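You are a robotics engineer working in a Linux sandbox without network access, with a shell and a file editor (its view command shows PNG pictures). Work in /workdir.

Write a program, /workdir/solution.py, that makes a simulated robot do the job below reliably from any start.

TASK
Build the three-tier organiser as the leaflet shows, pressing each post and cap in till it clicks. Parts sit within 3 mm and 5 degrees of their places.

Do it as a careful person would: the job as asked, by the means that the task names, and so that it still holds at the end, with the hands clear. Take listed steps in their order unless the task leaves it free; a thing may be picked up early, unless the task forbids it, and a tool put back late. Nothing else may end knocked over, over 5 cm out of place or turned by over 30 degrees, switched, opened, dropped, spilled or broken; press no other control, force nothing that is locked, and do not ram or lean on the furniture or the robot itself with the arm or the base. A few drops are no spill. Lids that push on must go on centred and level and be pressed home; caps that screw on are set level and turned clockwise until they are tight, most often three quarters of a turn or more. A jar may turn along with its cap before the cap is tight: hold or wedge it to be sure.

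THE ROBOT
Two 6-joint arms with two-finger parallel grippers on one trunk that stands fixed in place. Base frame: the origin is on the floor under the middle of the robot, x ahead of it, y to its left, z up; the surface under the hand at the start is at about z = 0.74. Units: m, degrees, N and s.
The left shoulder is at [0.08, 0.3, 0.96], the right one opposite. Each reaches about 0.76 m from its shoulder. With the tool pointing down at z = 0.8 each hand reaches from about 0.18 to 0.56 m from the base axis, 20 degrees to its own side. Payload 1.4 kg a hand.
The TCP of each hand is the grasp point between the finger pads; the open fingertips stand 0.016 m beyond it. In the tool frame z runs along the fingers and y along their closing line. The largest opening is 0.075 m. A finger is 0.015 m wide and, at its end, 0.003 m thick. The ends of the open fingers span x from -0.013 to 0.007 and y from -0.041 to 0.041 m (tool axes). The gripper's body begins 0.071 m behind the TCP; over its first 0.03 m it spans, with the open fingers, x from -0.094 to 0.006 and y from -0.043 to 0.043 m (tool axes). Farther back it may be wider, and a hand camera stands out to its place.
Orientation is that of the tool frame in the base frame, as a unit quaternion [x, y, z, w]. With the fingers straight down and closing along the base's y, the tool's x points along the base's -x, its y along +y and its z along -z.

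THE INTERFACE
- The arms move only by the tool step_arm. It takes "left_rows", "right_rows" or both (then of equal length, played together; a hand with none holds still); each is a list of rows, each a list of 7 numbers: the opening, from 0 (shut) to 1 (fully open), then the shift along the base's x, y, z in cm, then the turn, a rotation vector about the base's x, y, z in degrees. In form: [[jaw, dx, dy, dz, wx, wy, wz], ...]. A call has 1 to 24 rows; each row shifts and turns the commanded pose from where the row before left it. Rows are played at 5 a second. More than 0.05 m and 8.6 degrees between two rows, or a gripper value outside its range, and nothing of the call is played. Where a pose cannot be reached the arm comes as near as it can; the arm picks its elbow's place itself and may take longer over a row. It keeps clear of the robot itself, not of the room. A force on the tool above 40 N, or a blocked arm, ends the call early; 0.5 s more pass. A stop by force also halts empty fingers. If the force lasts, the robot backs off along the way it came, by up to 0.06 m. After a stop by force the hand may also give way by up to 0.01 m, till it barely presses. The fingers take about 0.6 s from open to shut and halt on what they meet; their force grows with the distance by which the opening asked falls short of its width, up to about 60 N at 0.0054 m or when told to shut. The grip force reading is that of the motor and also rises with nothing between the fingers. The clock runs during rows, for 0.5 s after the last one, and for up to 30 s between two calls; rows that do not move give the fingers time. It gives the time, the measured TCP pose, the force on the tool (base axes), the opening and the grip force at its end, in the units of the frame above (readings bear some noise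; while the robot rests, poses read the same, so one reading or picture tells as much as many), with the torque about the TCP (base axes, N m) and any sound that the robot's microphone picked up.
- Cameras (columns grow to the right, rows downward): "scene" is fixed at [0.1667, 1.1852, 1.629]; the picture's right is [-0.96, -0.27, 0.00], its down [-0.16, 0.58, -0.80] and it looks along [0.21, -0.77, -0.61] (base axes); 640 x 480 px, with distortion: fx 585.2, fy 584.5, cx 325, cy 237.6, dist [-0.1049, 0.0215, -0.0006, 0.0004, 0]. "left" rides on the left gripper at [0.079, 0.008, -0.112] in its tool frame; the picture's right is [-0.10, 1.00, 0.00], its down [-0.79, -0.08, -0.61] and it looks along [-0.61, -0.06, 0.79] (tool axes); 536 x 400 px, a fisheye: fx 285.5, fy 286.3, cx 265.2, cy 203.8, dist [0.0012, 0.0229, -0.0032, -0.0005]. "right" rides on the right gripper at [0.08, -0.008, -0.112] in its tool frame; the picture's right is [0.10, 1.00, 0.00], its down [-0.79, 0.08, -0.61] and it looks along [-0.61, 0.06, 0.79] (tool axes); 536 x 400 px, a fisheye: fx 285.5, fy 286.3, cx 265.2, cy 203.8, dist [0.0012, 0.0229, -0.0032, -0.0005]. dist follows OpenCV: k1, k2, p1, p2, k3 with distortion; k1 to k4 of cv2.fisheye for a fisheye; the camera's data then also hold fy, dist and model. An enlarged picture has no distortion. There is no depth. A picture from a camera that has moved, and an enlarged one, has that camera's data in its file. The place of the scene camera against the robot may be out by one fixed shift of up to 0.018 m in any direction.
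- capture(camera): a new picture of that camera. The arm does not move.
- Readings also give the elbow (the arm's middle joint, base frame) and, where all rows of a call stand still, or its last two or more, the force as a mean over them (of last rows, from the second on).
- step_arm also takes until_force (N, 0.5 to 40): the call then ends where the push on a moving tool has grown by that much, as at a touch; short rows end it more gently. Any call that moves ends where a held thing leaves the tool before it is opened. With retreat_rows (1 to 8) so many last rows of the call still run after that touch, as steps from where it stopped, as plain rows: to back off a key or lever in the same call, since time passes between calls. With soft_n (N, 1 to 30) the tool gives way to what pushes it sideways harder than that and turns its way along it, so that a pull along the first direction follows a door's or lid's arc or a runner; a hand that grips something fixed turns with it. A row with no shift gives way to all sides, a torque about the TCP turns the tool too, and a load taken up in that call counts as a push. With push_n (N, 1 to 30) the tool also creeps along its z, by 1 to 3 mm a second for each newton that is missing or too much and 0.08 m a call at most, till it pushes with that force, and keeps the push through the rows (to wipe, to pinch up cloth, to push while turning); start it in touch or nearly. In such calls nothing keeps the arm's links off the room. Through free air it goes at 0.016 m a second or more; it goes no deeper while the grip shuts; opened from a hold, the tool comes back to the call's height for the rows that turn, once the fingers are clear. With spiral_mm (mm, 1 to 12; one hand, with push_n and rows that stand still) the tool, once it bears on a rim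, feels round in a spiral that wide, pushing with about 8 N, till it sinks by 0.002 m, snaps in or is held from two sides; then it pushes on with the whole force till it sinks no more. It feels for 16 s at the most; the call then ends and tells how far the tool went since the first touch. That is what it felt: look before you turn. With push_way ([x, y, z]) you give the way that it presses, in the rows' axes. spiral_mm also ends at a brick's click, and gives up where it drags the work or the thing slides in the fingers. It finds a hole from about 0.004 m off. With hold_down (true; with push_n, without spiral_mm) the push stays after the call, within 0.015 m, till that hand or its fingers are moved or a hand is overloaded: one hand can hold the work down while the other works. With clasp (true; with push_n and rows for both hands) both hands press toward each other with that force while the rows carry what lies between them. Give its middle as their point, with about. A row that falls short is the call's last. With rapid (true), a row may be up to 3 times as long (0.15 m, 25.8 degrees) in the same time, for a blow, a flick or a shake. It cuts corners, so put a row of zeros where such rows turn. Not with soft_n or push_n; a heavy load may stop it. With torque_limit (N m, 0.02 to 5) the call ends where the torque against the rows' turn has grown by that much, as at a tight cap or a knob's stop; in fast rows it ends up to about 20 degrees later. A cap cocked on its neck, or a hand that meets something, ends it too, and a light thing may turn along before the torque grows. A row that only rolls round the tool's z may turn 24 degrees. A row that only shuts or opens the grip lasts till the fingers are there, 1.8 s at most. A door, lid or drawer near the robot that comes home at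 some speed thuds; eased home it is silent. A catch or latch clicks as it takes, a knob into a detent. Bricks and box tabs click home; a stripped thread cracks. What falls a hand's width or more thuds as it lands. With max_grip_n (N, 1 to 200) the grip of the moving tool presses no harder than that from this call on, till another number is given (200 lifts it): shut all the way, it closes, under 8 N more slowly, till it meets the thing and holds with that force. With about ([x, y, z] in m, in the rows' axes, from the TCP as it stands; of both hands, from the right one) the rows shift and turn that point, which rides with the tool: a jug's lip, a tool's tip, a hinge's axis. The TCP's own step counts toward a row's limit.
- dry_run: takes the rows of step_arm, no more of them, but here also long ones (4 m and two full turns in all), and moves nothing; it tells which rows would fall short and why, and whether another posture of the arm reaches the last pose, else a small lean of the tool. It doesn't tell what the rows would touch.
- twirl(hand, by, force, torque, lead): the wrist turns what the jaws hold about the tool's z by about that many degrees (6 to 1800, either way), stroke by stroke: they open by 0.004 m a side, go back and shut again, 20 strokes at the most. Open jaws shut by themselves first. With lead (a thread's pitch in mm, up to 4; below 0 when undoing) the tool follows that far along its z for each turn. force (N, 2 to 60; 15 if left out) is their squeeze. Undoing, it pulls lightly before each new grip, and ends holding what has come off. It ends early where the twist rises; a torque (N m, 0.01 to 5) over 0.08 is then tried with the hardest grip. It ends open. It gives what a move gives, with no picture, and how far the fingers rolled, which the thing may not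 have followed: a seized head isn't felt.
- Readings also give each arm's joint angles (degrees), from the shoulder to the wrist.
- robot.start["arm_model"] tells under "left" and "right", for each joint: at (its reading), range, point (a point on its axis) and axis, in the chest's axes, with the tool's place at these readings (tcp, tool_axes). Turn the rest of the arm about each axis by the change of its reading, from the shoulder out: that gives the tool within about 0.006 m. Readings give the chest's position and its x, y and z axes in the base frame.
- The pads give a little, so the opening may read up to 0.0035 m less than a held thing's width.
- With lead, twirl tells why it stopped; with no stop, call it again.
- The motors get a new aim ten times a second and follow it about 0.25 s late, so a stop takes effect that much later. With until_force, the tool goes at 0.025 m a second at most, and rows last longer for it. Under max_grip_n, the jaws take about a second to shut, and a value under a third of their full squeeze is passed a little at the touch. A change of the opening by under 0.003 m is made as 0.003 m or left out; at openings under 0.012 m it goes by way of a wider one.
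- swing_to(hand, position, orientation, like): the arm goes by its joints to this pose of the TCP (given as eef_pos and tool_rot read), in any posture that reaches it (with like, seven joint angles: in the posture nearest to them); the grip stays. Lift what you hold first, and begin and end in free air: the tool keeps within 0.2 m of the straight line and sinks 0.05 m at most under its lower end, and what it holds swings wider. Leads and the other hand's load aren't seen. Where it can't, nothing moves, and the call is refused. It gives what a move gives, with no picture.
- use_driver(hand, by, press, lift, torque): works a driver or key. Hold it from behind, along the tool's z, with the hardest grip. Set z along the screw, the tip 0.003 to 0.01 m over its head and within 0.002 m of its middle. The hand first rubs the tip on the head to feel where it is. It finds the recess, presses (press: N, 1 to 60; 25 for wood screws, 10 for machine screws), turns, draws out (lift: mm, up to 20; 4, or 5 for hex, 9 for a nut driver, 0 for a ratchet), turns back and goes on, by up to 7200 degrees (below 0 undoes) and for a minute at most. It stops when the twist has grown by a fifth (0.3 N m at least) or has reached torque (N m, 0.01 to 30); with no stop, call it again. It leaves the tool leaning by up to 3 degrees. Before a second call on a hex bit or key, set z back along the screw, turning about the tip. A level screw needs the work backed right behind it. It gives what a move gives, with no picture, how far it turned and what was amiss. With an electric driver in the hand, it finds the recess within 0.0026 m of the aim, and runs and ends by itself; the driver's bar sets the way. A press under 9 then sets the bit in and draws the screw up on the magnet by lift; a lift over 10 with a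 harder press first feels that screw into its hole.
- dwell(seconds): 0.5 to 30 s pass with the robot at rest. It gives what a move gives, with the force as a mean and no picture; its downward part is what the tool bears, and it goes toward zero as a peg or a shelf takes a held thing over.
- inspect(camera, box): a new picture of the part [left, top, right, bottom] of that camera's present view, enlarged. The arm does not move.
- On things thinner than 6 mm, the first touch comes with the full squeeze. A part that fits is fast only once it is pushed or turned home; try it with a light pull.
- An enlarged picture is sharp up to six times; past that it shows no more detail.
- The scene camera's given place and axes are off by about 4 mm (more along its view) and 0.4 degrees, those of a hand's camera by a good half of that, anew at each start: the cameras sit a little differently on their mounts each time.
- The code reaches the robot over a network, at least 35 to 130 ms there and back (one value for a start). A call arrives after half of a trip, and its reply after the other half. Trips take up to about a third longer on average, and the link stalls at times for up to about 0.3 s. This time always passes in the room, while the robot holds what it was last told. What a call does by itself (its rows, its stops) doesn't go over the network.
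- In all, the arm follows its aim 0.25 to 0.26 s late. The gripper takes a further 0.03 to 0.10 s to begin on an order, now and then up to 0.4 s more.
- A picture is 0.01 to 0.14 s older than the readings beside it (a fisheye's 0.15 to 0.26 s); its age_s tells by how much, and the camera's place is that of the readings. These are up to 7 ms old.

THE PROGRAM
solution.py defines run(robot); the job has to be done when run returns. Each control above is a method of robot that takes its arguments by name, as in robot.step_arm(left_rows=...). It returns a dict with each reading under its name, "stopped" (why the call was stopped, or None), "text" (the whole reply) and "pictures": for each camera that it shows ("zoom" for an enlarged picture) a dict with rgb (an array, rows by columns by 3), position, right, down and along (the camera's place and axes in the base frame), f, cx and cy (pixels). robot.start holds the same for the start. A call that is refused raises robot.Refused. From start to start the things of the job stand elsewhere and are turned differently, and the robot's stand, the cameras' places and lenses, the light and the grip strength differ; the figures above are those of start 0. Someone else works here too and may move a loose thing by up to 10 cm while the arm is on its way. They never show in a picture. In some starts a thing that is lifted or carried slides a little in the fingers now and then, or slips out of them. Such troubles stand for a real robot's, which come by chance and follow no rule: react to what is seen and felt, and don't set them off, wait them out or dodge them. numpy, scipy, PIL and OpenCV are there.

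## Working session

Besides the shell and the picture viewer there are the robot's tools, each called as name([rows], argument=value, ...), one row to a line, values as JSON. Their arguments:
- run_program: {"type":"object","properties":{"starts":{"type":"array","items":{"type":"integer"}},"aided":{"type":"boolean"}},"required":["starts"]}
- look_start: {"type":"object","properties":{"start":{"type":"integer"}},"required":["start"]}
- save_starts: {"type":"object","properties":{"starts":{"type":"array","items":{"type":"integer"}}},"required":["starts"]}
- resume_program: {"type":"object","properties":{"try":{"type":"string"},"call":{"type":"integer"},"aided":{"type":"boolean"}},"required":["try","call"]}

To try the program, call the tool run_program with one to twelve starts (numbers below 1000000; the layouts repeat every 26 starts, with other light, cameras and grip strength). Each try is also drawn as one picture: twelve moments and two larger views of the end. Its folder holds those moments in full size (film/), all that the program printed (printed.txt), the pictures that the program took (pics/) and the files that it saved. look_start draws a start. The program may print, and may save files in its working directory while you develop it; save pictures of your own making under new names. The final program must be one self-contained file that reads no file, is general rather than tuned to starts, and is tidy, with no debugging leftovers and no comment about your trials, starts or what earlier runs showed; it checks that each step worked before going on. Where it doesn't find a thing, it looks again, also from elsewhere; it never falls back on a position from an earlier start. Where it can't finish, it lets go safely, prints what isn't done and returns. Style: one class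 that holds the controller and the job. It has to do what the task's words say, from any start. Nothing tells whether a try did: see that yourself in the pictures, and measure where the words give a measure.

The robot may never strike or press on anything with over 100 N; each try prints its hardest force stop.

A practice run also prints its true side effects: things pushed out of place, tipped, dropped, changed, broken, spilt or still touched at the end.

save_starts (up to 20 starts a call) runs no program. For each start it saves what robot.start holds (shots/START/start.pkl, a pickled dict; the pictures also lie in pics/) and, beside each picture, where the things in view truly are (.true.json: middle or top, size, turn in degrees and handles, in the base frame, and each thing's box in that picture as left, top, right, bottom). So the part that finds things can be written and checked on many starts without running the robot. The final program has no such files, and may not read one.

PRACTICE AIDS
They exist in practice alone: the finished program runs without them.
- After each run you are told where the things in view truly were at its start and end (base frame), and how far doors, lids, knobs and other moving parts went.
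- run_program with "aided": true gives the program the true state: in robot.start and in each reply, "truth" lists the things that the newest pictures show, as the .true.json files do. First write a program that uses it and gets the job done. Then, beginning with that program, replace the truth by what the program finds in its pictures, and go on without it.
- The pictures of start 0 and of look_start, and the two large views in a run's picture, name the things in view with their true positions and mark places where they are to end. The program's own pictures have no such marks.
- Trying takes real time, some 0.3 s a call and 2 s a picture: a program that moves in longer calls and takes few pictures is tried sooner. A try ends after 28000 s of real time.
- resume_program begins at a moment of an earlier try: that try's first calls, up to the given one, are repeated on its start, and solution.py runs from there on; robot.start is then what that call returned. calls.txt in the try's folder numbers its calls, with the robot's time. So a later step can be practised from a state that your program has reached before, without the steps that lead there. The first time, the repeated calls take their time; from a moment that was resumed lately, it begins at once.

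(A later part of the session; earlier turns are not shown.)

View /workdir/pics/scenes0.png

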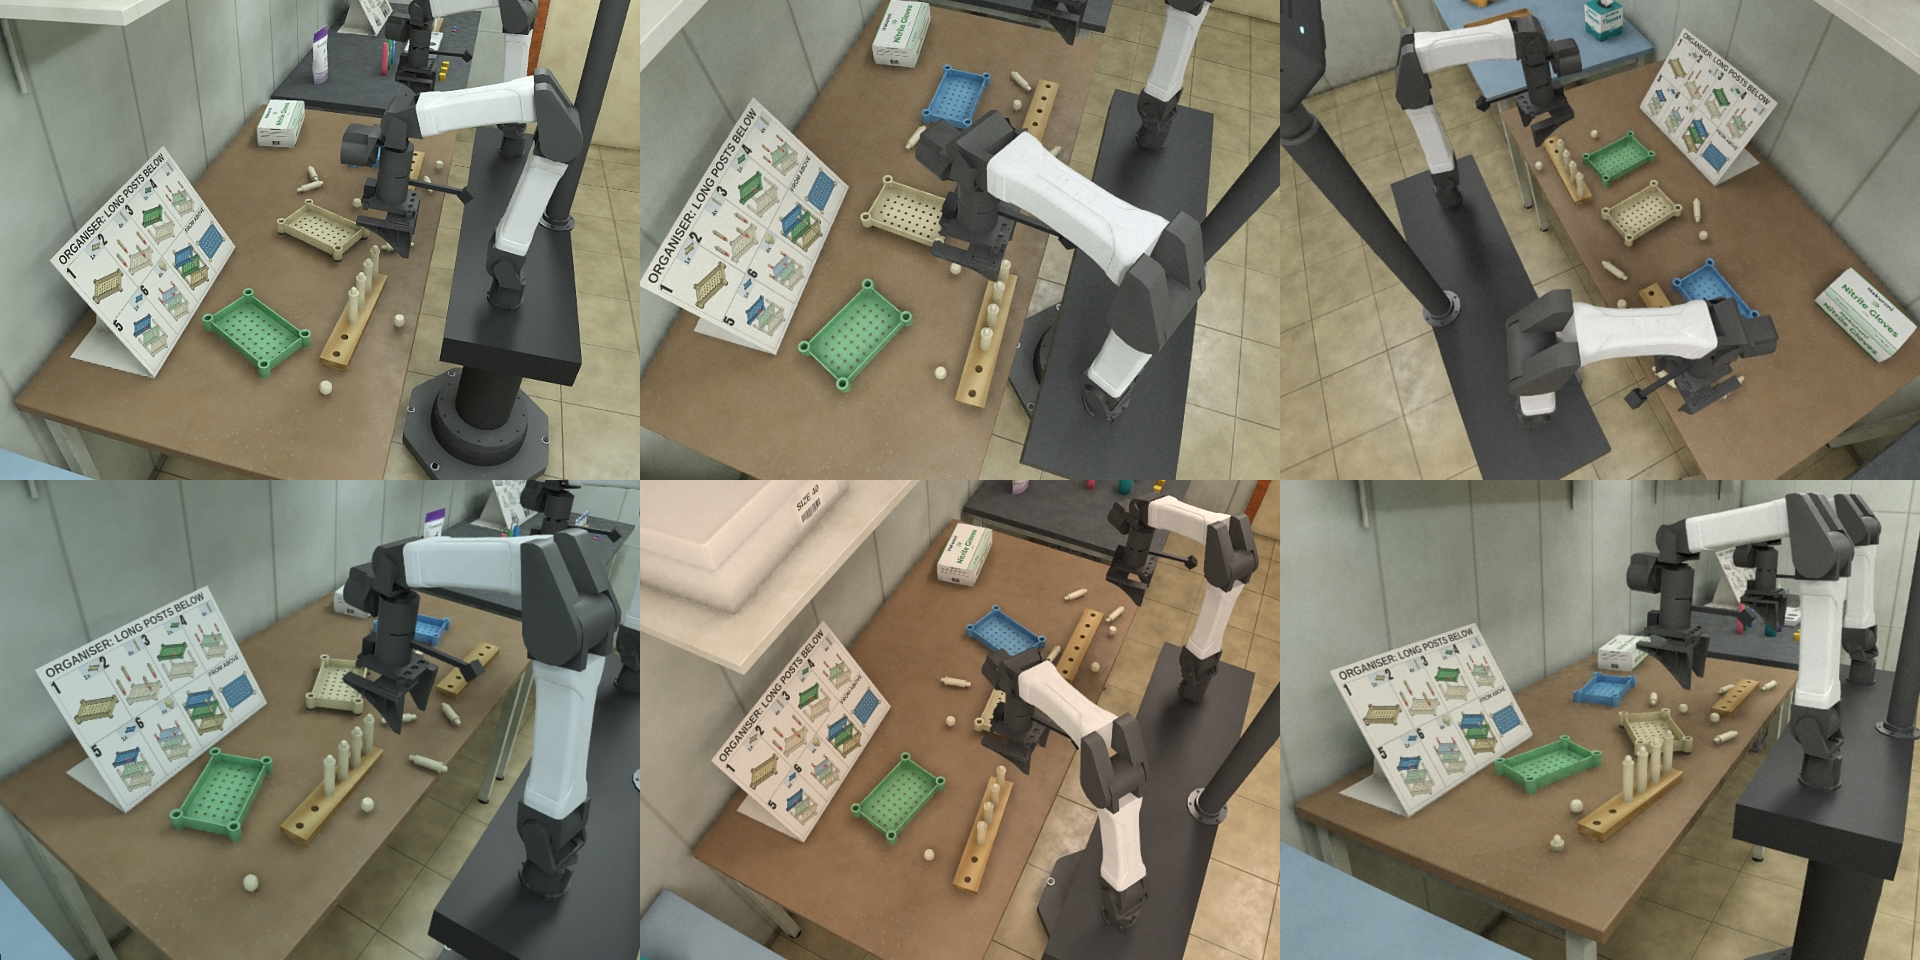

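View /workdir/pics/scenes6.png

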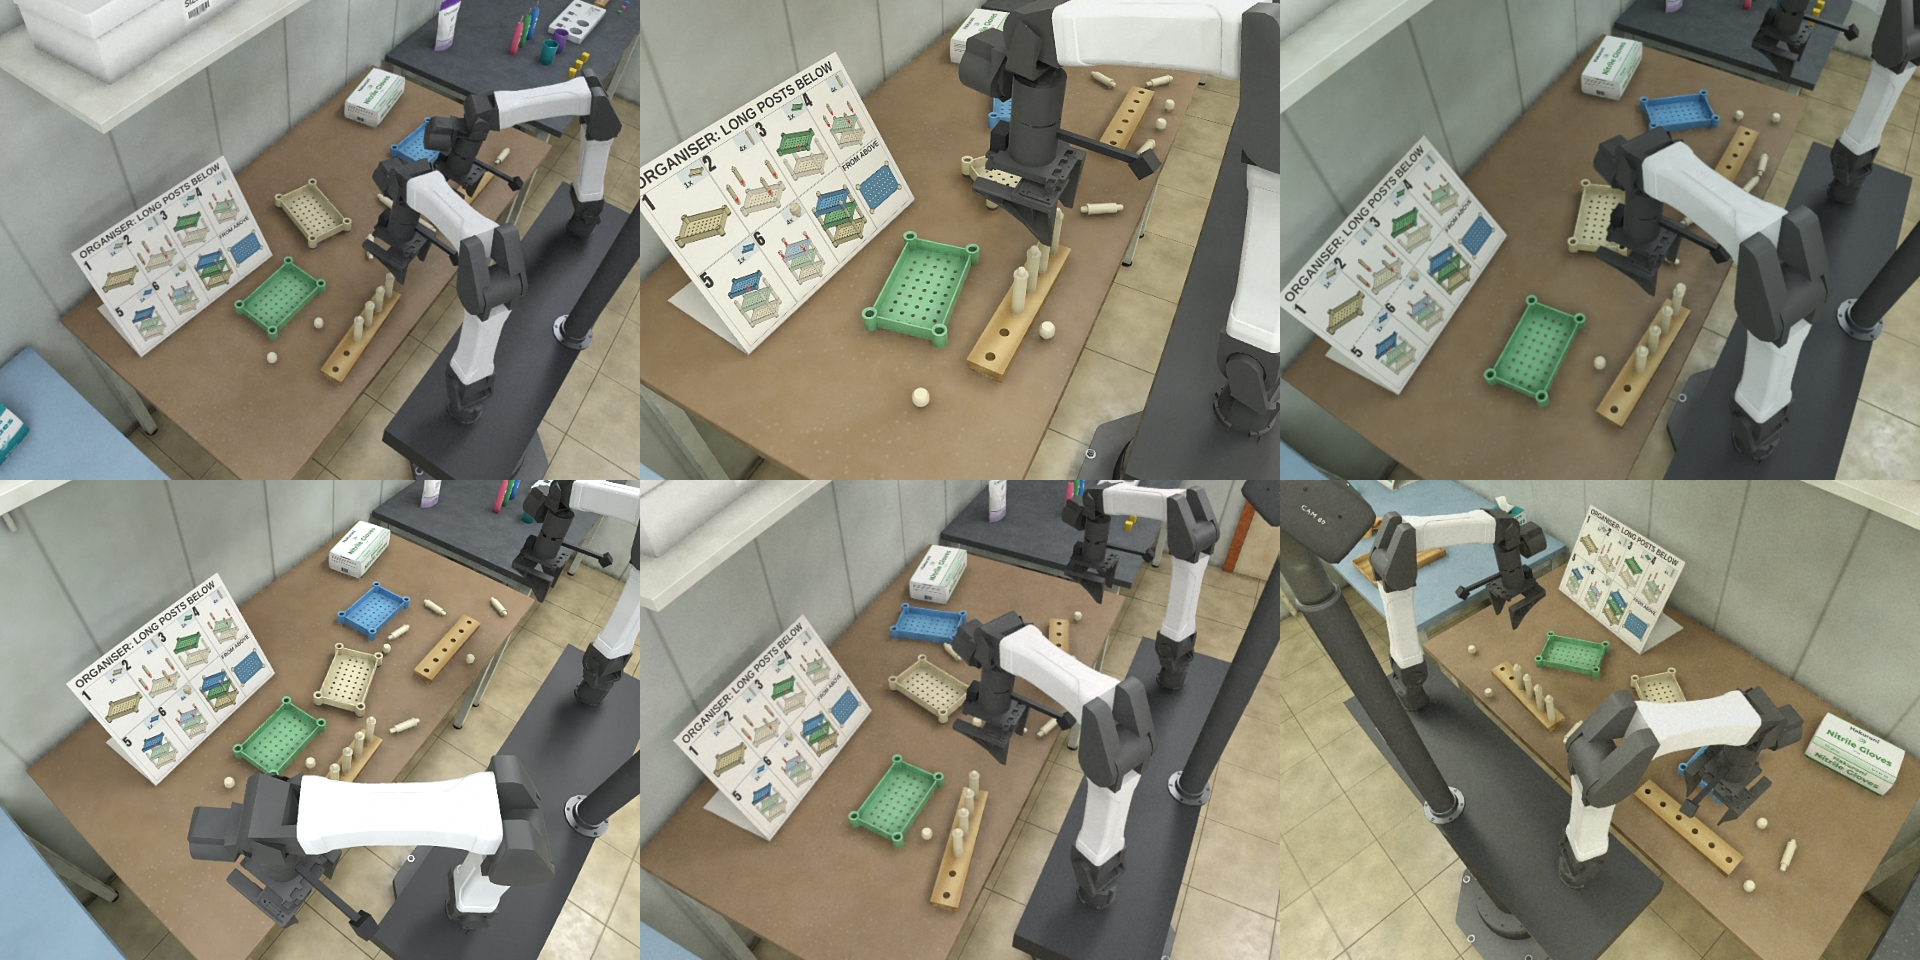

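View /workdir/pics/scenes12.png

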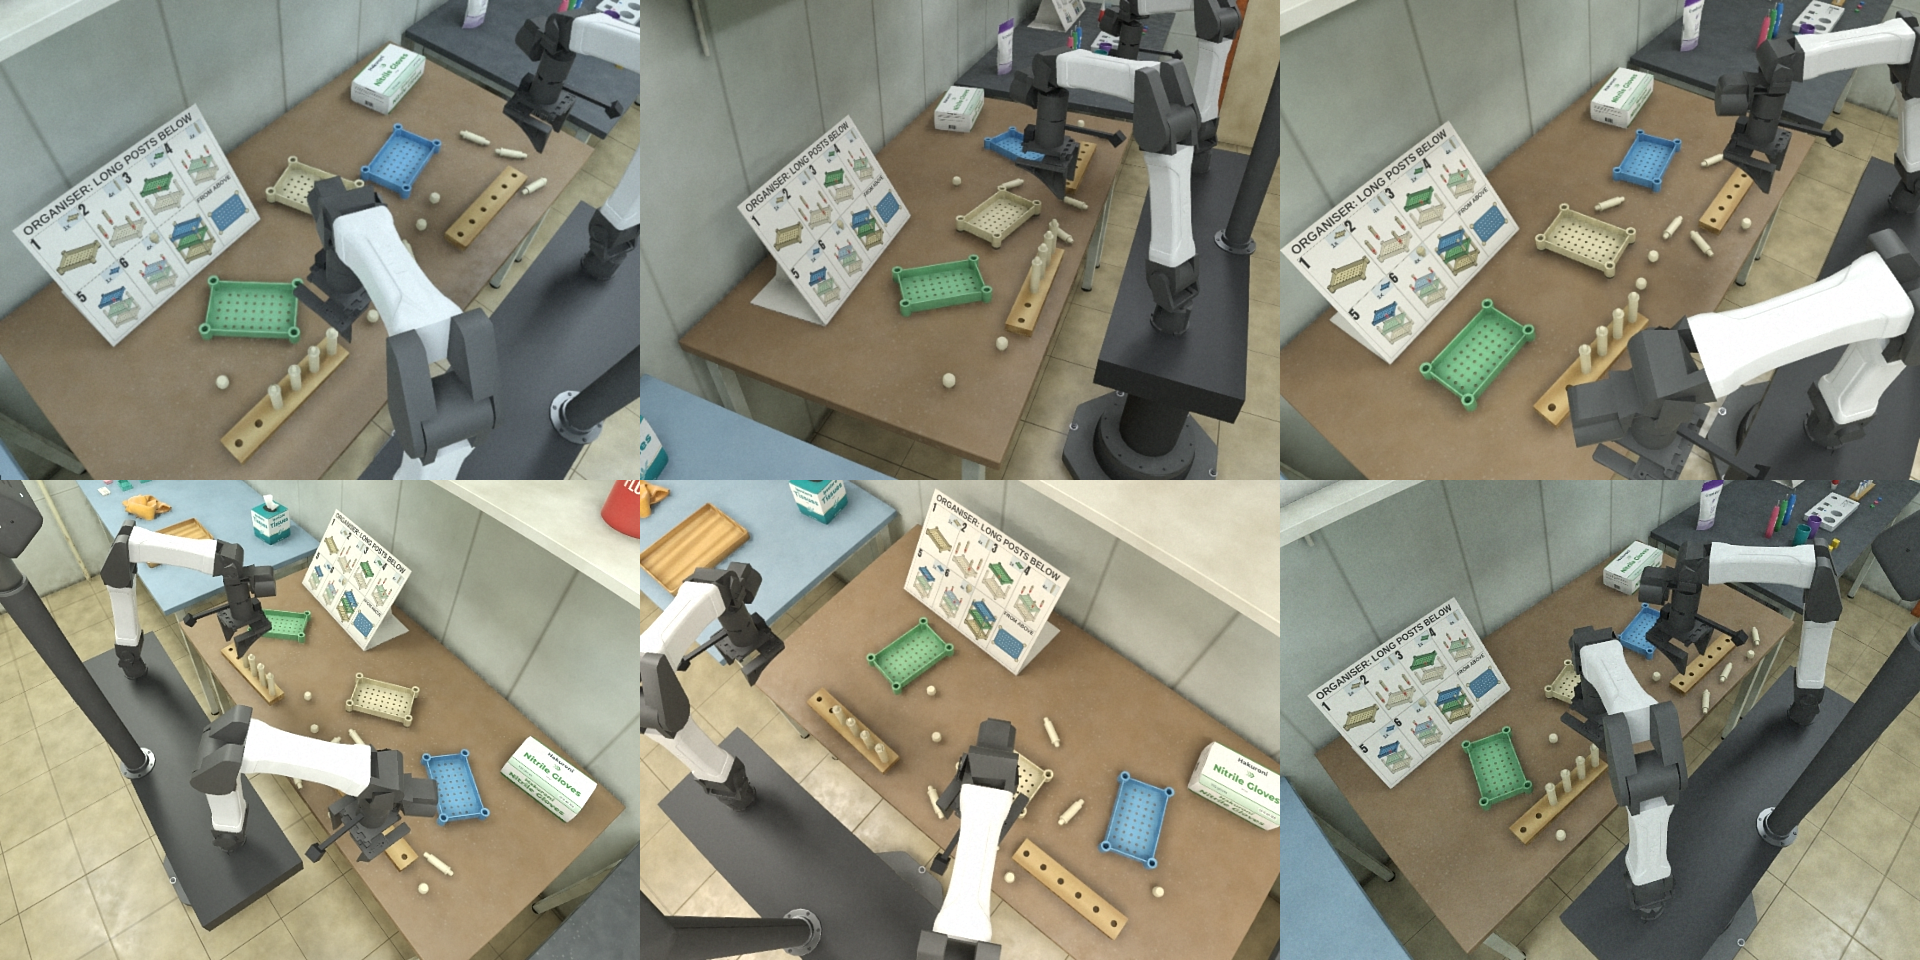

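View /workdir/pics/scenes18.png

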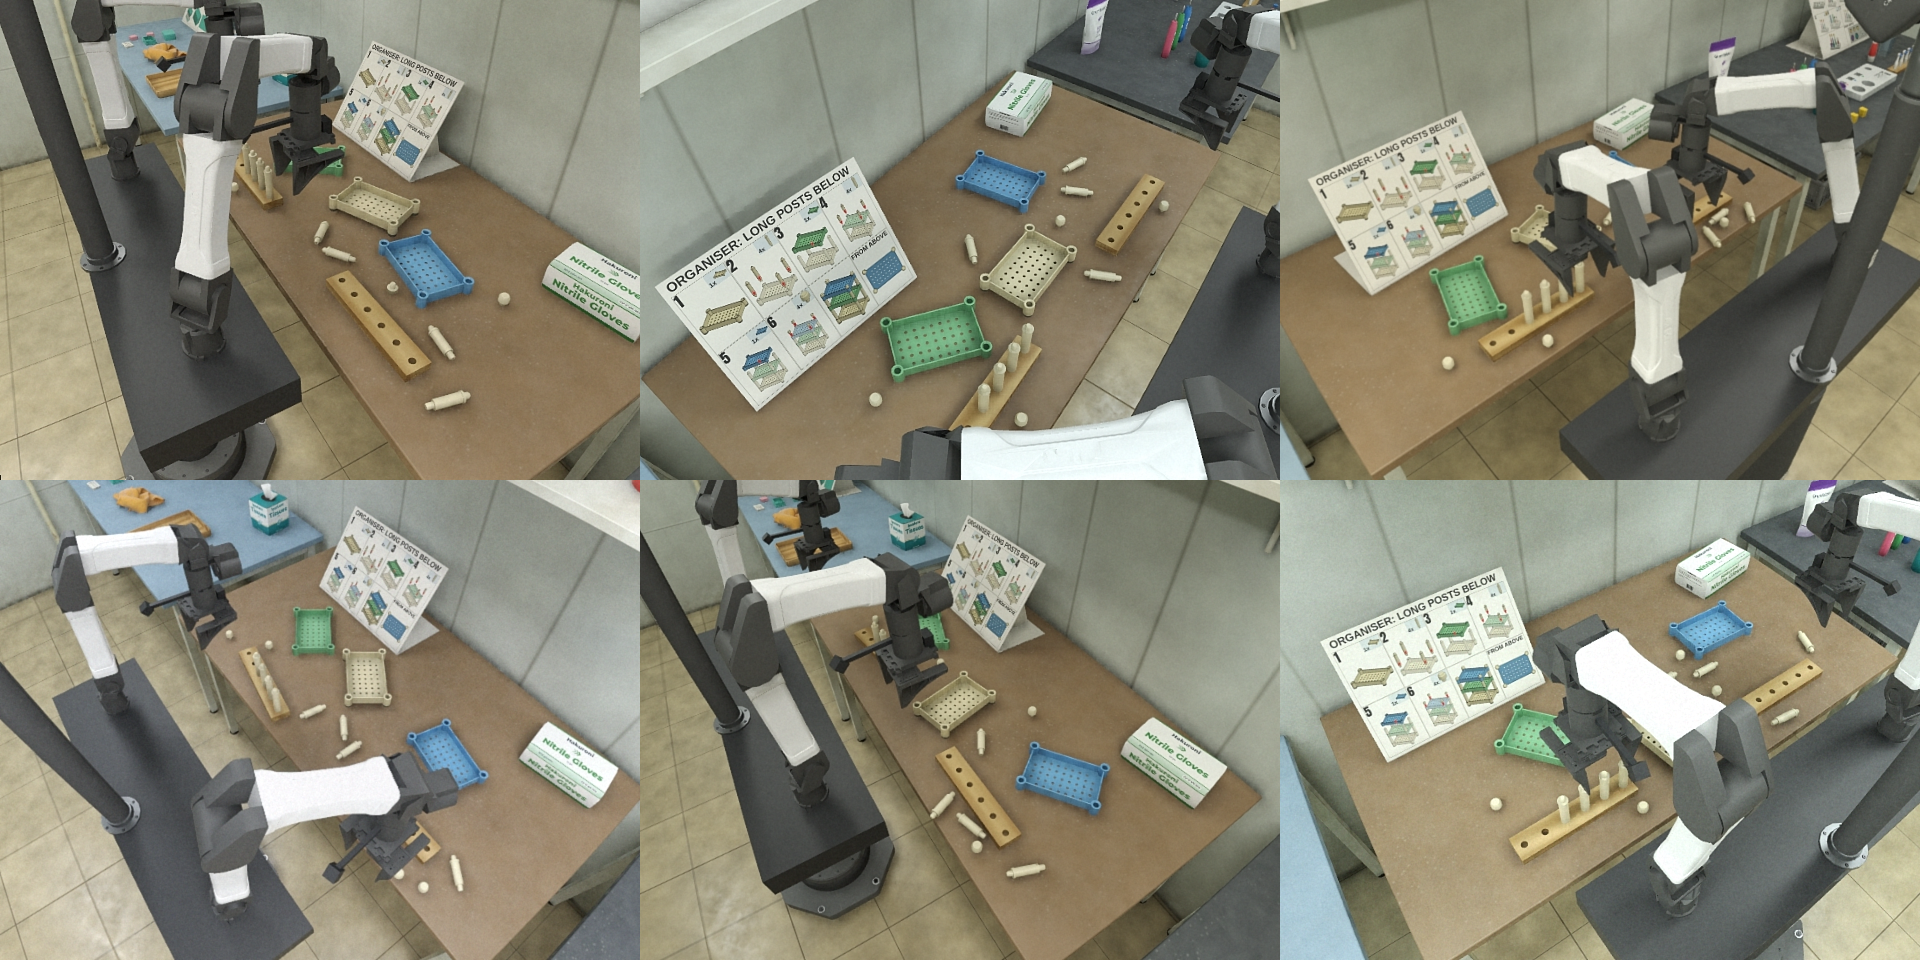

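```bash
cd /workdir; cat > truth.py <<'E'
import json,glob,pickle
def things(s):
    out={}
    for c in ('scene','left','right'):
        for t in json.load(open(f'shots/{s}/pics/000_{c}.true.json'))['things']:
            out[(t['name'],tuple(t['centre']))]=t
    return list(out.values())
if __name__=='__main__':
  for s in range(26):
    T=things(s)
    d=pickle.load(open(f'shots/{s}/start.pkl','rb'))
    print('--',s,d['chest position'],d['left_eef_pos'],d['right_eef_pos'])
    by={}
    for t in T: by.setdefault(t['name'],[]).append(t)
    for n in sorted(by):
        if n=='long post':
            print('  LP',len(by[n]),set((t['tilt'],t['centre'][2]) for t in by[n]));continue
        print('  ',n.replace('small ','').replace('post ',''),' '.join(f"({t['centre'][0]:.2f},{t['centre'][1]:.2f},y{t['yaw']:.0f}"+(f",t{t['tilt']}" if t['tilt'] not in (0,89) else '')+")" for t in by[n]),end=';')
    print()
E
python3 truth.py
```

```text
-- 0 [0.0001, 0.0, 0.9599] [0.2573, 0.3019, 0.9648] [0.3057, -0.3808, 0.962]
  LP 4 {(0, 0.8)}
   cap (0.26,0.31,y23) (0.36,0.52,y9) (0.44,-0.09,y114) (0.25,-0.35,y129);   holder (0.35,0.32,y-95);   short post (0.30,0.06,y-153) (0.27,-0.25,y-72) (0.59,-0.14,y130) (0.60,-0.21,y-145);   blue tray (0.47,-0.40,y102);   cream tray (0.50,0.05,y158);   green tray (0.54,0.42,y152);
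-- 1 [0.0, 0.0001, 0.9601] [0.2872, 0.1733, 1.0205] [0.2868, -0.4262, 1.0052]
  LP 4 {(0, 0.8)}
   cap (0.39,0.10,y-104) (0.35,0.32,y-162) (0.39,-0.40,y167) (0.50,-0.22,y-2);   holder (0.33,-0.37,y-90);   short post (0.61,-0.22,y78) (0.41,-0.50,y143) (0.27,-0.26,y64) (0.35,-0.15,y-144);   blue tray (0.55,-0.38,y-89);   cream tray (0.53,0.00,y177);   green tray (0.53,0.30,y68);
-- 2 [-0.0001, 0.0, 0.9599] [0.3035, 0.2536, 1.0297] [0.3003, -0.3991, 0.9621]
  LP 4 {(0, 0.8)}
   cap (0.34,0.39,y15) (0.56,0.43,y134) (0.65,-0.06,y-169) (0.35,-0.14,y-31);   holder (0.43,-0.27,y-90);   short post (0.38,-0.04,y-66) (0.47,-0.44,y8) (0.35,-0.35,y-66) (0.69,0.02,y-121);   blue tray (0.56,-0.24,y-85);   cream tray (0.54,0.08,y8);   green tray (0.58,0.30,y-172);
-- 3 [0.0002, 0.0, 0.96] [0.3365, 0.21, 0.9665] [0.2842, -0.4348, 1.0008]
  LP 4 {(0, 0.8)}
   cap (0.44,0.50,y19) (0.38,0.24,y93) (0.51,-0.09,y105) (0.57,-0.21,y119);   holder (0.46,0.24,y-86);   short post (0.35,0.07,y7) (0.47,-0.02,y-132) (0.39,-0.11,y-38) (0.57,-0.29,y91);   blue tray (0.67,-0.44,y10);   cream tray (0.65,-0.05,y116);   green tray (0.62,0.38,y113);
-- 4 [-0.0002, 0.0001, 0.96] [0.3241, 0.0959, 0.9656] [0.2575, -0.4723, 0.9636]
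  LP 4 {(0, 0.8)}
   cap (0.47,0.32,y98) (0.59,-0.02,y58) (0.31,-0.36,y-105) (0.31,-0.51,y-47);   holder (0.38,0.22,y-83);   short post (0.32,-0.58,y69) (0.46,-0.61,y54) (0.64,-0.15,y-165) (0.43,-0.35,y82);   blue tray (0.58,-0.35,y-19);   cream tray (0.47,-0.13,y-86);   green tray (0.60,0.22,y78);
-- 5 [0.0001, 0.0002, 0.96] [0.3118, 0.24, 0.9857] [0.3008, -0.395, 0.9629]
  LP 4 {(0, 0.8)}
   cap (0.43,0.53,y30,t180) (0.46,0.41,y-83) (0.47,-0.15,y-14) (0.38,-0.13,y-49);   holder (0.38,-0.32,y-90);   short post (0.32,-0.04,y-111) (0.43,-0.37,y-22) (0.58,-0.20,y-68) (0.32,-0.46,y164);   blue tray (0.73,-0.20,y101);   cream tray (0.48,0.04,y-51);   green tray (0.61,0.28,y-109);
-- 6 [0.0, 0.0001, 0.9602] [0.295, 0.1599, 0.9871] [0.3109, -0.1082, 0.9682]
  LP 4 {(0, 0.8)}
   cap (0.48,0.41,y3) (0.45,0.27,y-143) (0.50,-0.29,y58) (0.40,0.01,y139);   holder (0.35,0.23,y-85);   short post (0.42,-0.15,y-5) (0.37,-0.54,y89) (0.54,-0.16,y-11) (0.49,0.00,y127);   blue tray (0.58,-0.43,y-94);   cream tray (0.68,0.01,y161);   green tray (0.57,0.27,y88);
-- 7 [0.0003, 0.0001, 0.96] [0.3395, 0.2022, 0.9661] [0.2668, -0.4542, 0.964]
  LP 4 {(0, 0.8)}
   cap (0.33,0.22,y-47) (0.44,0.40,y-56) (0.31,-0.43,y36) (0.31,-0.52,y-78);   holder (0.38,0.18,y-90);   short post (0.36,-0.64,y52) (0.34,-0.10,y-146) (0.32,-0.32,y79) (0.48,-0.58,y-29);   blue tray (0.63,-0.37,y-66);   cream tray (0.52,-0.12,y-128);   green tray (0.53,0.22,y101);
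-- 8 [0.0, 0.0001, 0.9599] [0.2998, 0.1529, 0.989] [0.2707, -0.4531, 1.0179]
  LP 4 {(0, 0.8)}
   cap (0.36,0.27,y18) (0.29,0.04,y-20) (0.38,-0.55,y85) (0.28,-0.60,y154);   holder (0.29,0.22,y-93);   short post (0.37,-0.03,y-4) (0.26,-0.32,y-101) (0.35,-0.16,y-119) (0.26,-0.41,y98);   blue tray (0.53,-0.48,y39);   cream tray (0.53,-0.05,y-69);   green tray (0.49,0.30,y-84);
-- 9 [-0.0001, 0.0001, 0.96] [0.2577, 0.4709, 1.0044] [0.2692, -0.4565, 0.964]
  LP 4 {(0, 0.8)}
   cap (0.60,0.36,y-67) (0.49,0.21,y100) (0.56,-0.20,y3) (0.36,-0.32,y24);   holder (0.43,-0.32,y-90);   short post (0.38,-0.02,y63) (0.40,-0.57,y-32) (0.57,-0.28,y78) (0.55,-0.44,y172);   blue tray (0.68,-0.31,y90);   cream tray (0.57,-0.05,y111);   green tray (0.59,0.20,y-88);
-- 10 [-0.0001, -0.0001, 0.9599] [0.2894, 0.1711, 1.0147] [0.2817, -0.4364, 0.9646]
  LP 4 {(0, 0.8)}
   cap (0.46,-0.06,y-79) (0.42,0.27,y-174) (0.37,-0.56,y145) (0.51,-0.26,y64);   holder (0.37,-0.39,y-71);   short post (0.38,-0.10,y161) (0.64,-0.27,y60) (0.30,-0.13,y72) (0.32,-0.36,y-165);   blue tray (0.75,-0.34,y-167);   cream tray (0.61,-0.11,y-15);   green tray (0.53,0.22,y88);
-- 11 [-0.0, -0.0, 0.96] [0.3521, 0.2786, 0.9656] [0.2923, -0.4094, 0.9642]
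  LP 4 {(0, 0.8)}
   cap (0.25,0.27,y-88) (0.31,0.45,y50) (0.46,-0.49,y-108) (0.32,-0.56,y21);   holder (0.33,-0.37,y-90);   short post (0.29,-0.12,y-39) (0.36,-0.04,y-11) (0.33,0.01,y12) (0.44,-0.58,y-166);   blue tray (0.53,-0.32,y-177);   cream tray (0.57,-0.09,y-120);   green tray (0.52,0.22,y120);
-- 12 [0.0002, -0.0001, 0.9601] [0.3007, 0.143, 0.9664] [0.283, -0.4352, 0.9624]
  LP 4 {(0, 0.8)}
   cap (0.35,0.04,y-141) (0.47,0.33,y9) (0.43,-0.30,y120) (0.41,-0.21,y-132);   holder (0.33,-0.37,y-90);   short post (0.28,-0.50,y74) (0.48,-0.54,y-166) (0.38,-0.13,y-37) (0.38,-0.56,y-149);   blue tray (0.57,-0.35,y-79);   cream tray (0.65,-0.12,y-163);   green tray (0.54,0.19,y-140);
-- 13 [0.0001, 0.0002, 0.9601] [0.3123, 0.1173, 0.9921] [0.26, -0.4649, 0.9635]
  LP 4 {(0, 0.8)}
   cap (0.41,0.49,y29) (0.35,0.37,y-73) (0.67,-0.15,y-91) (0.43,-0.63,y45);   holder (0.34,0.18,y-89);   short post (0.34,-0.03,y-34) (0.53,-0.20,y49) (0.34,-0.59,y-10) (0.34,-0.18,y-16);   blue tray (0.56,-0.41,y155);   cream tray (0.50,-0.03,y-106);   green tray (0.54,0.26,y-144);
-- 14 [0.0001, -0.0002, 0.9601] [0.225, 0.5063, 0.965] [0.3254, -0.0792, 0.9669]
  LP 4 {(0, 0.8)}
   cap (0.36,0.38,y-77) (0.48,0.15,y-80) (0.36,-0.14,y-125) (0.50,0.07,y-115);   holder (0.43,-0.22,y-90);   short post (0.50,-0.04,y-91) (0.67,-0.02,y-119) (0.53,-0.32,y-116) (0.42,-0.03,y153);   blue tray (0.68,-0.21,y-79);   cream tray (0.65,0.12,y7);   green tray (0.66,0.47,y90);
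-- 15 [0.0001, -0.0, 0.96] [0.3108, 0.1204, 0.9669] [0.2403, -0.4866, 0.9653]
  LP 4 {(0, 0.8)}
   cap (0.46,0.00,y-90) (0.41,-0.11,y-23) (0.37,-0.62,y-129) (0.30,-0.35,y-48);   holder (0.37,0.19,y-85);   short post (0.49,-0.21,y-93) (0.44,-0.60,y104) (0.29,-0.20,y-104) (0.41,-0.18,y-169);   blue tray (0.61,-0.47,y-118);   cream tray (0.64,-0.14,y-53);   green tray (0.56,0.32,y-44);
-- 16 [0.0, 0.0, 0.9601] [0.2554, 0.4666, 0.9636] [0.3058, -0.1337, 1.0121]
  LP 4 {(0, 0.8)}
   cap (0.55,0.18,y-135) (0.47,0.09,y128) (0.32,-0.25,y-145) (0.50,-0.53,y-17);   holder (0.34,0.27,y-92);   short post (0.66,-0.12,y58) (0.34,-0.01,y-119) (0.53,-0.27,y-7) (0.36,-0.16,y71);   blue tray (0.61,-0.41,y-162);   cream tray (0.50,-0.09,y-88);   green tray (0.60,0.30,y-10);
-- 17 [-0.0, 0.0001, 0.9601] [0.3113, 0.1168, 0.9664] [0.3066, -0.1391, 0.9986]
  LP 4 {(0, 0.8)}
   cap (0.31,0.30,y-164) (0.52,0.13,y-102) (0.45,-0.22,y-31) (0.30,-0.49,y-133);   holder (0.38,0.23,y-90);   short post (0.37,-0.06,y58) (0.29,-0.25,y123) (0.31,-0.39,y-76) (0.33,-0.58,y-52);   blue tray (0.60,-0.36,y-78);   cream tray (0.57,-0.05,y-164);   green tray (0.56,0.28,y157);
-- 18 [0.0, -0.0001, 0.9598] [0.2749, 0.1832, 1.0234] [0.3224, -0.0828, 0.9667]
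  LP 4 {(0, 0.8)}
   cap (0.32,0.26,y-71) (0.43,0.32,y-90) (0.64,-0.41,y47) (0.46,-0.27,y134,t180);   holder (0.38,0.28,y-90);   short post (0.43,-0.03,y-137) (0.46,-0.43,y-98) (0.39,-0.53,y165) (0.42,-0.12,y-56);   blue tray (0.56,-0.25,y81);   cream tray (0.60,-0.00,y113);   green tray (0.57,0.29,y144);
-- 19 [-0.0001, -0.0, 0.9602] [0.2561, 0.472, 0.9628] [0.2687, -0.4549, 0.9901]
  LP 4 {(0, 0.8)}
   cap (0.32,0.22,y-70) (0.56,0.35,y-179) (0.51,-0.24,y-88) (0.32,-0.43,y92);   holder (0.38,-0.37,y-90);   short post (0.52,-0.35,y-152) (0.63,-0.05,y137) (0.58,-0.44,y71) (0.35,-0.15,y-154);   blue tray (0.70,-0.27,y-171);   cream tray (0.49,-0.07,y-90);   green tray (0.55,0.18,y54);
-- 20 [0.0002, 0.0002, 0.96] [0.3195, 0.2358, 0.9656] [0.3204, -0.0916, 0.9671]
  LP 4 {(0, 0.8)}
   cap (0.48,0.47,y39) (0.40,0.28,y-178) (0.40,-0.31,y107) (0.56,-0.49,y-57);   holder (0.46,0.26,y-90);   short post (0.39,-0.25,y-109,t90) (0.63,-0.11,y-65) (0.43,-0.33,y93) (0.39,-0.41,y-135);   blue tray (0.74,-0.25,y2);   cream tray (0.65,0.06,y19);   green tray (0.63,0.34,y-16);
-- 21 [-0.0001, 0.0001, 0.9599] [0.3059, 0.2516, 0.9952] [0.2942, -0.4108, 0.9622]
  LP 4 {(0, 0.8)}
   cap (0.54,0.33,y-8) (0.46,0.45,y0) (0.41,-0.50,y-124) (0.39,-0.44,y-134);   holder (0.45,0.22,y-101);   short post (0.50,0.04,y-8) (0.51,-0.12,y179) (0.54,-0.06,y-125) (0.50,-0.52,y-123);   blue tray (0.69,-0.29,y-103);   cream tray (0.70,0.04,y54);   green tray (0.69,0.30,y-126);
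-- 22 [0.0, -0.0001, 0.9601] [0.294, 0.4106, 0.9632] [0.2882, -0.2623, 1.002]
  LP 4 {(0, 0.8)}
   cap (0.46,0.34,y-89) (0.54,0.02,y-81) (0.65,-0.28,y72) (0.31,-0.53,y-160);   holder (0.38,-0.42,y-90);   short post (0.48,-0.30,y-123) (0.33,-0.48,y-74) (0.37,-0.63,y-20) (0.30,-0.40,y22);   blue tray (0.58,-0.49,y-54);   cream tray (0.49,-0.15,y13);   green tray (0.58,0.19,y-111);
-- 23 [-0.0001, 0.0, 0.96] [0.2444, 0.3116, 1.0081] [0.3094, -0.3673, 0.9625]
  LP 4 {(0, 0.8)}
   cap (0.26,0.21,y-179) (0.44,0.45,y-22) (0.56,-0.14,y37) (0.41,-0.14,y-16);   holder (0.33,-0.27,y-90);   short post (0.41,-0.47,y-23) (0.26,-0.22,y83) (0.52,-0.06,y87) (0.49,-0.17,y-90);   blue tray (0.59,-0.28,y88);   cream tray (0.37,0.04,y9);   green tray (0.54,0.28,y-141);
-- 24 [-0.0001, -0.0001, 0.96] [0.2365, 0.4959, 0.9626] [0.2814, -0.4302, 0.9637]
  LP 4 {(0, 0.8)}
   cap (0.37,0.08,y-54) (0.66,0.44,y147) (0.39,-0.18,y144) (0.57,-0.30,y30);   holder (0.43,-0.32,y-90);   short post (0.36,-0.26,y-101) (0.52,-0.22,y-109) (0.39,-0.55,y-105) (0.52,-0.50,y168);   blue tray (0.78,-0.25,y-9);   cream tray (0.52,-0.01,y-25);   green tray (0.64,0.26,y142);
-- 25 [-0.0001, -0.0, 0.96] [0.2797, 0.4378, 0.9643] [0.3232, -0.2272, 0.9662]
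  LP 4 {(0, 0.8)}
   cap (0.33,0.33,y149) (0.48,0.03,y-178) (0.53,-0.16,y143,t180) (0.48,-0.22,y-27,t180);   holder (0.39,-0.35,y-91);   short post (0.43,-0.10,y18) (0.36,-0.01,y102) (0.41,-0.55,y60) (0.33,-0.22,y122);   blue tray (0.61,-0.50,y-73);   cream tray (0.60,-0.10,y86);   green tray (0.59,0.16,y178);
```

```bash
cd /workdir; cat > solution.py <<'E'
def run(robot):
    for box in ([10,150,290,415],[10,230,130,350],[90,190,210,310],[160,160,280,280],[80,290,200,410],[170,230,290,350],[330,215,450,325],[230,285,360,390],[405,145,465,205],[400,200,450,240],[320,310,420,420],[450,165,540,260]):
        r=robot.inspect(camera='scene',box=box)
        print(r['text'])
        print({k:(v if k!='rgb' else v.shape) for k,v in r['pictures']['zoom'].items()})
    r=robot.capture(camera='left'); print(r['text'])
    print([m for m in dir(robot) if not m.startswith('_')])
    print(robot.start.get('truth'))
E
```

```text
(no output)
```

run_program(starts=[19], aided=true)

```text
start 19: the program ran to its end; ended at 1 s after 13 calls; force stops 0; side effects: none; picture: runs/003_start19/film.png
truly, at the start (base frame, m): small cream tray middle [0.49, -0.07, 0.759], turned -90.0 degrees; small green tray middle [0.549, 0.183, 0.755], turned 54.0 degrees; small blue tray middle [0.699, -0.27, 0.755], turned -171.0 degrees; long post middle [0.387, 0.247, 0.8], turned -88.0 degrees; long post middle [0.388, 0.199, 0.8], turned -88.0 degrees; long post middle [0.39, 0.151, 0.8], turned -88.0 degrees; long post middle [0.391, 0.103, 0.8], turned -88.0 degrees; short post middle [0.524, -0.354, 0.75], turned -152.0 degrees; short post middle [0.628, -0.046, 0.75], turned 137.0 degrees; short post middle [0.577, -0.439, 0.75], turned 71.0 degrees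; short post middle [0.351, -0.155, 0.75], turned -154.0 degrees; post cap middle [0.32, 0.223, 0.753], turned -70.0 degrees; post cap middle [0.556, 0.351, 0.753], turned -179.0 degrees; post cap middle [0.506, -0.236, 0.753], turned -88.0 degrees; post cap middle [0.323, -0.431, 0.753], turned 92.0 degrees; post holder middle [0.38, -0.37, 0.75], turned -90.0 degrees
truly, at the end (base frame, m): small cream tray middle [0.49, -0.07, 0.759], turned -90.0 degrees; small green tray middle [0.549, 0.183, 0.755], turned 54.0 degrees; small blue tray middle [0.699, -0.27, 0.755], turned -171.0 degrees; long post middle [0.387, 0.247, 0.8], turned -88.0 degrees; long post middle [0.388, 0.199, 0.8], turned -88.0 degrees; long post middle [0.39, 0.151, 0.8], turned -88.0 degrees; long post middle [0.391, 0.103, 0.8], turned -88.0 degrees; short post middle [0.524, -0.354, 0.75], turned -152.0 degrees; short post middle [0.628, -0.046, 0.75], turned 137.0 degrees; short post middle [0.577, -0.439, 0.75], turned 71.0 degrees; short post middle [0.351, -0.155, 0.75], turned -154.0 degrees; post cap middle [0.32, 0.223, 0.753], turned -70.0 degrees; post cap middle [0.556, 0.351, 0.753], turned -179.0 degrees; post cap middle [0.506, -0.236, 0.753], turned -88.0 degrees; post cap middle [0.323, -0.431, 0.753], turned 92.0 degrees; post holder middle [0.38, -0.37, 0.75], turned -90.0 degrees
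([-0.8032, -0.5957,  0.    ]), 'down': array([-0.4554,  0.6141, -0.6446]), 'along': array([ 0.384 , -0.5178, -0.7645]), 'f': 2536.6, 'cx': -533.9, 'cy': 366.7, 'age_s': 0.02, 'rgb': (480, 640, 3)}
taken
['Refused', 'start']
[{'name': 'small cream tray', 'centre': [0.49, -0.07, 0.759], 'size': [0.197, 0.131, 0.038], 'yaw': -90.0, 'tilt': 0, 'foot_top_z': [0.74, 0.778]}, {'name': 'small green tray', 'centre': [0.549, 0.183, 0.755], 'size': [0.197, 0.131, 0.03], 'yaw': 54.0, 'tilt': 0, 'foot_top_z': [0.74, 0.77]}, {'name': 'small blue tray', 'centre': [0.699, -0.27, 0.755], 'size': [0.197, 0.131, 0.03], 'yaw': -171.0, 'tilt': 0, 'foot_top_z': [0.74, 0.77]}, {'name': 'long post', 'centre': [0.387, 0.247, 0.8], 'size': [0.022, 0.022, 0.106], 'yaw': -88.0, 'tilt': 0, 'foot_top_z': [0.747, 0.853]}, {'name': 'long post', 'centre': [0.388, 0.199, 0.8], 'size': [0.022, 0.022, 0.106], 'yaw': -88.0, 'tilt': 0, 'foot_top_z': [0.747, 0.853]}, {'name': 'long post', 'centre': [0.39, 0.151, 0.8], 'size': [0.022, 0.022, 0.106], 'yaw': -88.0, 'tilt': 0, 'foot_top_z': [0.747, 0.853]}, {'name': 'long post', 'centre': [0.391, 0.103, 0.8], 'size': [0.022, 0.022, 0.106], 'yaw': -88.0, 'tilt': 0, 'foot_top_z': [0.747, 0.853]}, {'name': 'short post', 'centre': [0.524, -0.354, 0.75], 'size': [0.022, 0.022, 0.081], 'yaw': -152.0, 'tilt': 89, 'foot_top_z': [0.738, 0.762]}, {'name': 'short post', 'centre': [0.628, -0.046, 0.75], 'size': [0.022, 0.022, 0.081], 'yaw': 137.0, 'tilt': 89, 'foot_top_z': [0.738, 0.762]}, {'name': 'short post', 'centre': [0.577, -0.439, 0.75], 'size': [0.022, 0.022, 0.081], 'yaw': 71.0, 'tilt': 89, 'foot_top_z': [0.738, 0.762]}, {'name': 'short post', 'centre': [0.351, -0.155, 0.75], 'size': [0.022, 0.022, 0.081], 'yaw': -154.0, 'tilt': 89, 'foot_top_z': [0.738, 0.762]}, {'name':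 'post cap', 'centre': [0.32, 0.223, 0.753], 'size': [0.023, 0.023, 0.027], 'yaw': -70.0, 'tilt': 0, 'foot_top_z': [0.74, 0.767]}, {'name': 'post cap', 'centre': [0.556, 0.351, 0.753], 'size': [0.023, 0.023, 0.027], 'yaw': -179.0, 'tilt': 0, 'foot_top_z': [0.74, 0.767]}, {'name': 'post cap', 'centre': [0.506, -0.236, 0.753], 'size': [0.023, 0.023, 0.027], 'yaw': -88.0, 'tilt': 0, 'foot_top_z': [0.74, 0.767]}, {'name': 'post cap', 'centre': [0.323, -0.431, 0.753], 'size': [0.023, 0.023, 0.027], 'yaw': 92.0, 'tilt': 0, 'foot_top_z': [0.74, 0.767]}, {'name': 'post holder', 'centre': [0.38, -0.37, 0.75], 'size': [0.28, 0.056, 0.021], 'yaw': -90.0, 'tilt': 0, 'foot_top_z': [0.74, 0.761]}]
```

```bash
cd /workdir; ls -R runs/003_start19 | head -60; cat runs/003_start19/calls.txt; head -c 1500 runs/003_start19/printed.txt; python3 -c "
from PIL import Image
import glob
fs=sorted(glob.glob('runs/003_start19/pics/*zoom.png'))
print(fs,[Image.open(f).size for f in fs])
for j in (0,6):
    W=Image.new('RGB',(1920,1280))
    for i,f in enumerate(fs[j:j+6]): W.paste(Image.open(f),(640*(i%3),640*(i//3)))
    W.save(f'pics/z{j}.png')
"
```

```text
runs/003_start19:
calls.txt
film
film.png
pics
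printed.txt
solution.py

runs/003_start19/film:
00_0s.png
01_0s.png
02_0s.png
03_0s.png
04_0s.png
05_0s.png
06_1s.png
07_1s.png
08_1s.png
09_1s.png
10_1s.png
11_1s.png

runs/003_start19/pics:
000_left.json
000_left.png
000_right.json
000_right.png
000_scene.json
000_scene.png
001_zoom.json
001_zoom.png
002_zoom.json
002_zoom.png
003_zoom.json
003_zoom.png
004_zoom.json
004_zoom.png
005_zoom.json
005_zoom.png
006_zoom.json
006_zoom.png
007_zoom.json
007_zoom.png
008_zoom.json
008_zoom.png
009_zoom.json
009_zoom.png
010_zoom.json
010_zoom.png
011_zoom.json
011_zoom.png
012_zoom.json
012_zoom.png
013_left.json
013_left.png
1 0.1 s inspect
2 0.1 s inspect
3 0.2 s inspect
4 0.3 s inspect
5 0.4 s inspect
6 0.5 s inspect
7 0.6 s inspect
8 0.7 s inspect
9 0.8 s inspect
10 0.8 s inspect
11 0.9 s inspect
12 1.0 s inspect
13 1.1 s capture
1.72 times; it has an f, cx and cy of its own
{'position': array([0.1937, 0.5531, 1.6571]), 'right': array([-0.8032, -0.5957,  0.    ]), 'down': array([-0.4554,  0.6141, -0.6446]), 'along': array([ 0.384 , -0.5178, -0.7645]), 'f': 881.7, 'cx': 602.7, 'cy': 157.3, 'age_s': 0.036, 'rgb': (480, 640, 3)}
3.82 times; it has an f, cx and cy of its own
{'position': array([0.1937, 0.5531, 1.6571]), 'right': array([-0.8032, -0.5957,  0.    ]), 'down': array([-0.4554,  0.6141, -0.6446]), 'along': array([ 0.384 , -0.5178, -0.7645]), 'f': 1956.9, 'cx': 1327.9, 'cy': 29.7, 'age_s': 0.026, 'rgb': (480, 640, 3)}
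3.90 times; it has an f, cx and cy of its own
{'position': array([0.1937, 0.5531, 1.6571]), 'right': array([-0.8032, -0.5957,  0.    ]), 'down': array([-0.4554,  0.6141, -0.6446]), 'along': array([ 0.384 , -0.5178, -0.7645]), 'f': 1998.6, 'cx': 1015.1, 'cy': 189.8, 'age_s': 0.027, 'rgb': (480, 640, 3)}
3.94 times; it has an f, cx and cy of its own
{'position': array([0.1937, 0.5531, 1.6571]), 'right': array([-0.8032, -0.5957,  0.    ]), 'down': array([-0.4554,  0.6141, -0.6446]), 'along': array([ 0.384 , -0.5178, -0.7645]), 'f': 2021.7, 'cx': 738.5, 'cy': 310.2, 'age_s': 0.04, 'rgb': (480, 640, 3)}
3.80 times; it has an f, cx and cy of its own
{'position': array([0.1937, 0.5531, 1.6571]), 'right': array([-0.8032, -0.5957,  0.    ]), 'down': array([-0.4554,  0.6141, -0.6446]), 'along': array([ 0.384 , -0.5178, -0.7645]), 'f': 1947.4, 'cx': 1042.4, 'cy': -200.8, 'age_s': 0.031, 'rgb':['runs/003_start19/pics/001_zoom.png', 'runs/003_start19/pics/002_zoom.png', 'runs/003_start19/pics/003_zoom.png', 'runs/003_start19/pics/004_zoom.png', 'runs/003_start19/pics/005_zoom.png', 'runs/003_start19/pics/006_zoom.png', 'runs/003_start19/pics/007_zoom.png', 'runs/003_start19/pics/008_zoom.png', 'runs/003_start19/pics/009_zoom.png', 'runs/003_start19/pics/010_zoom.png', 'runs/003_start19/pics/011_zoom.png', 'runs/003_start19/pics/012_zoom.png'] [(640, 480), (640, 480), (640, 480), (640, 480), (640, 480), (640, 480), (640, 480), (640, 480), (640, 480), (640, 480), (640, 480), (640, 480)]
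```

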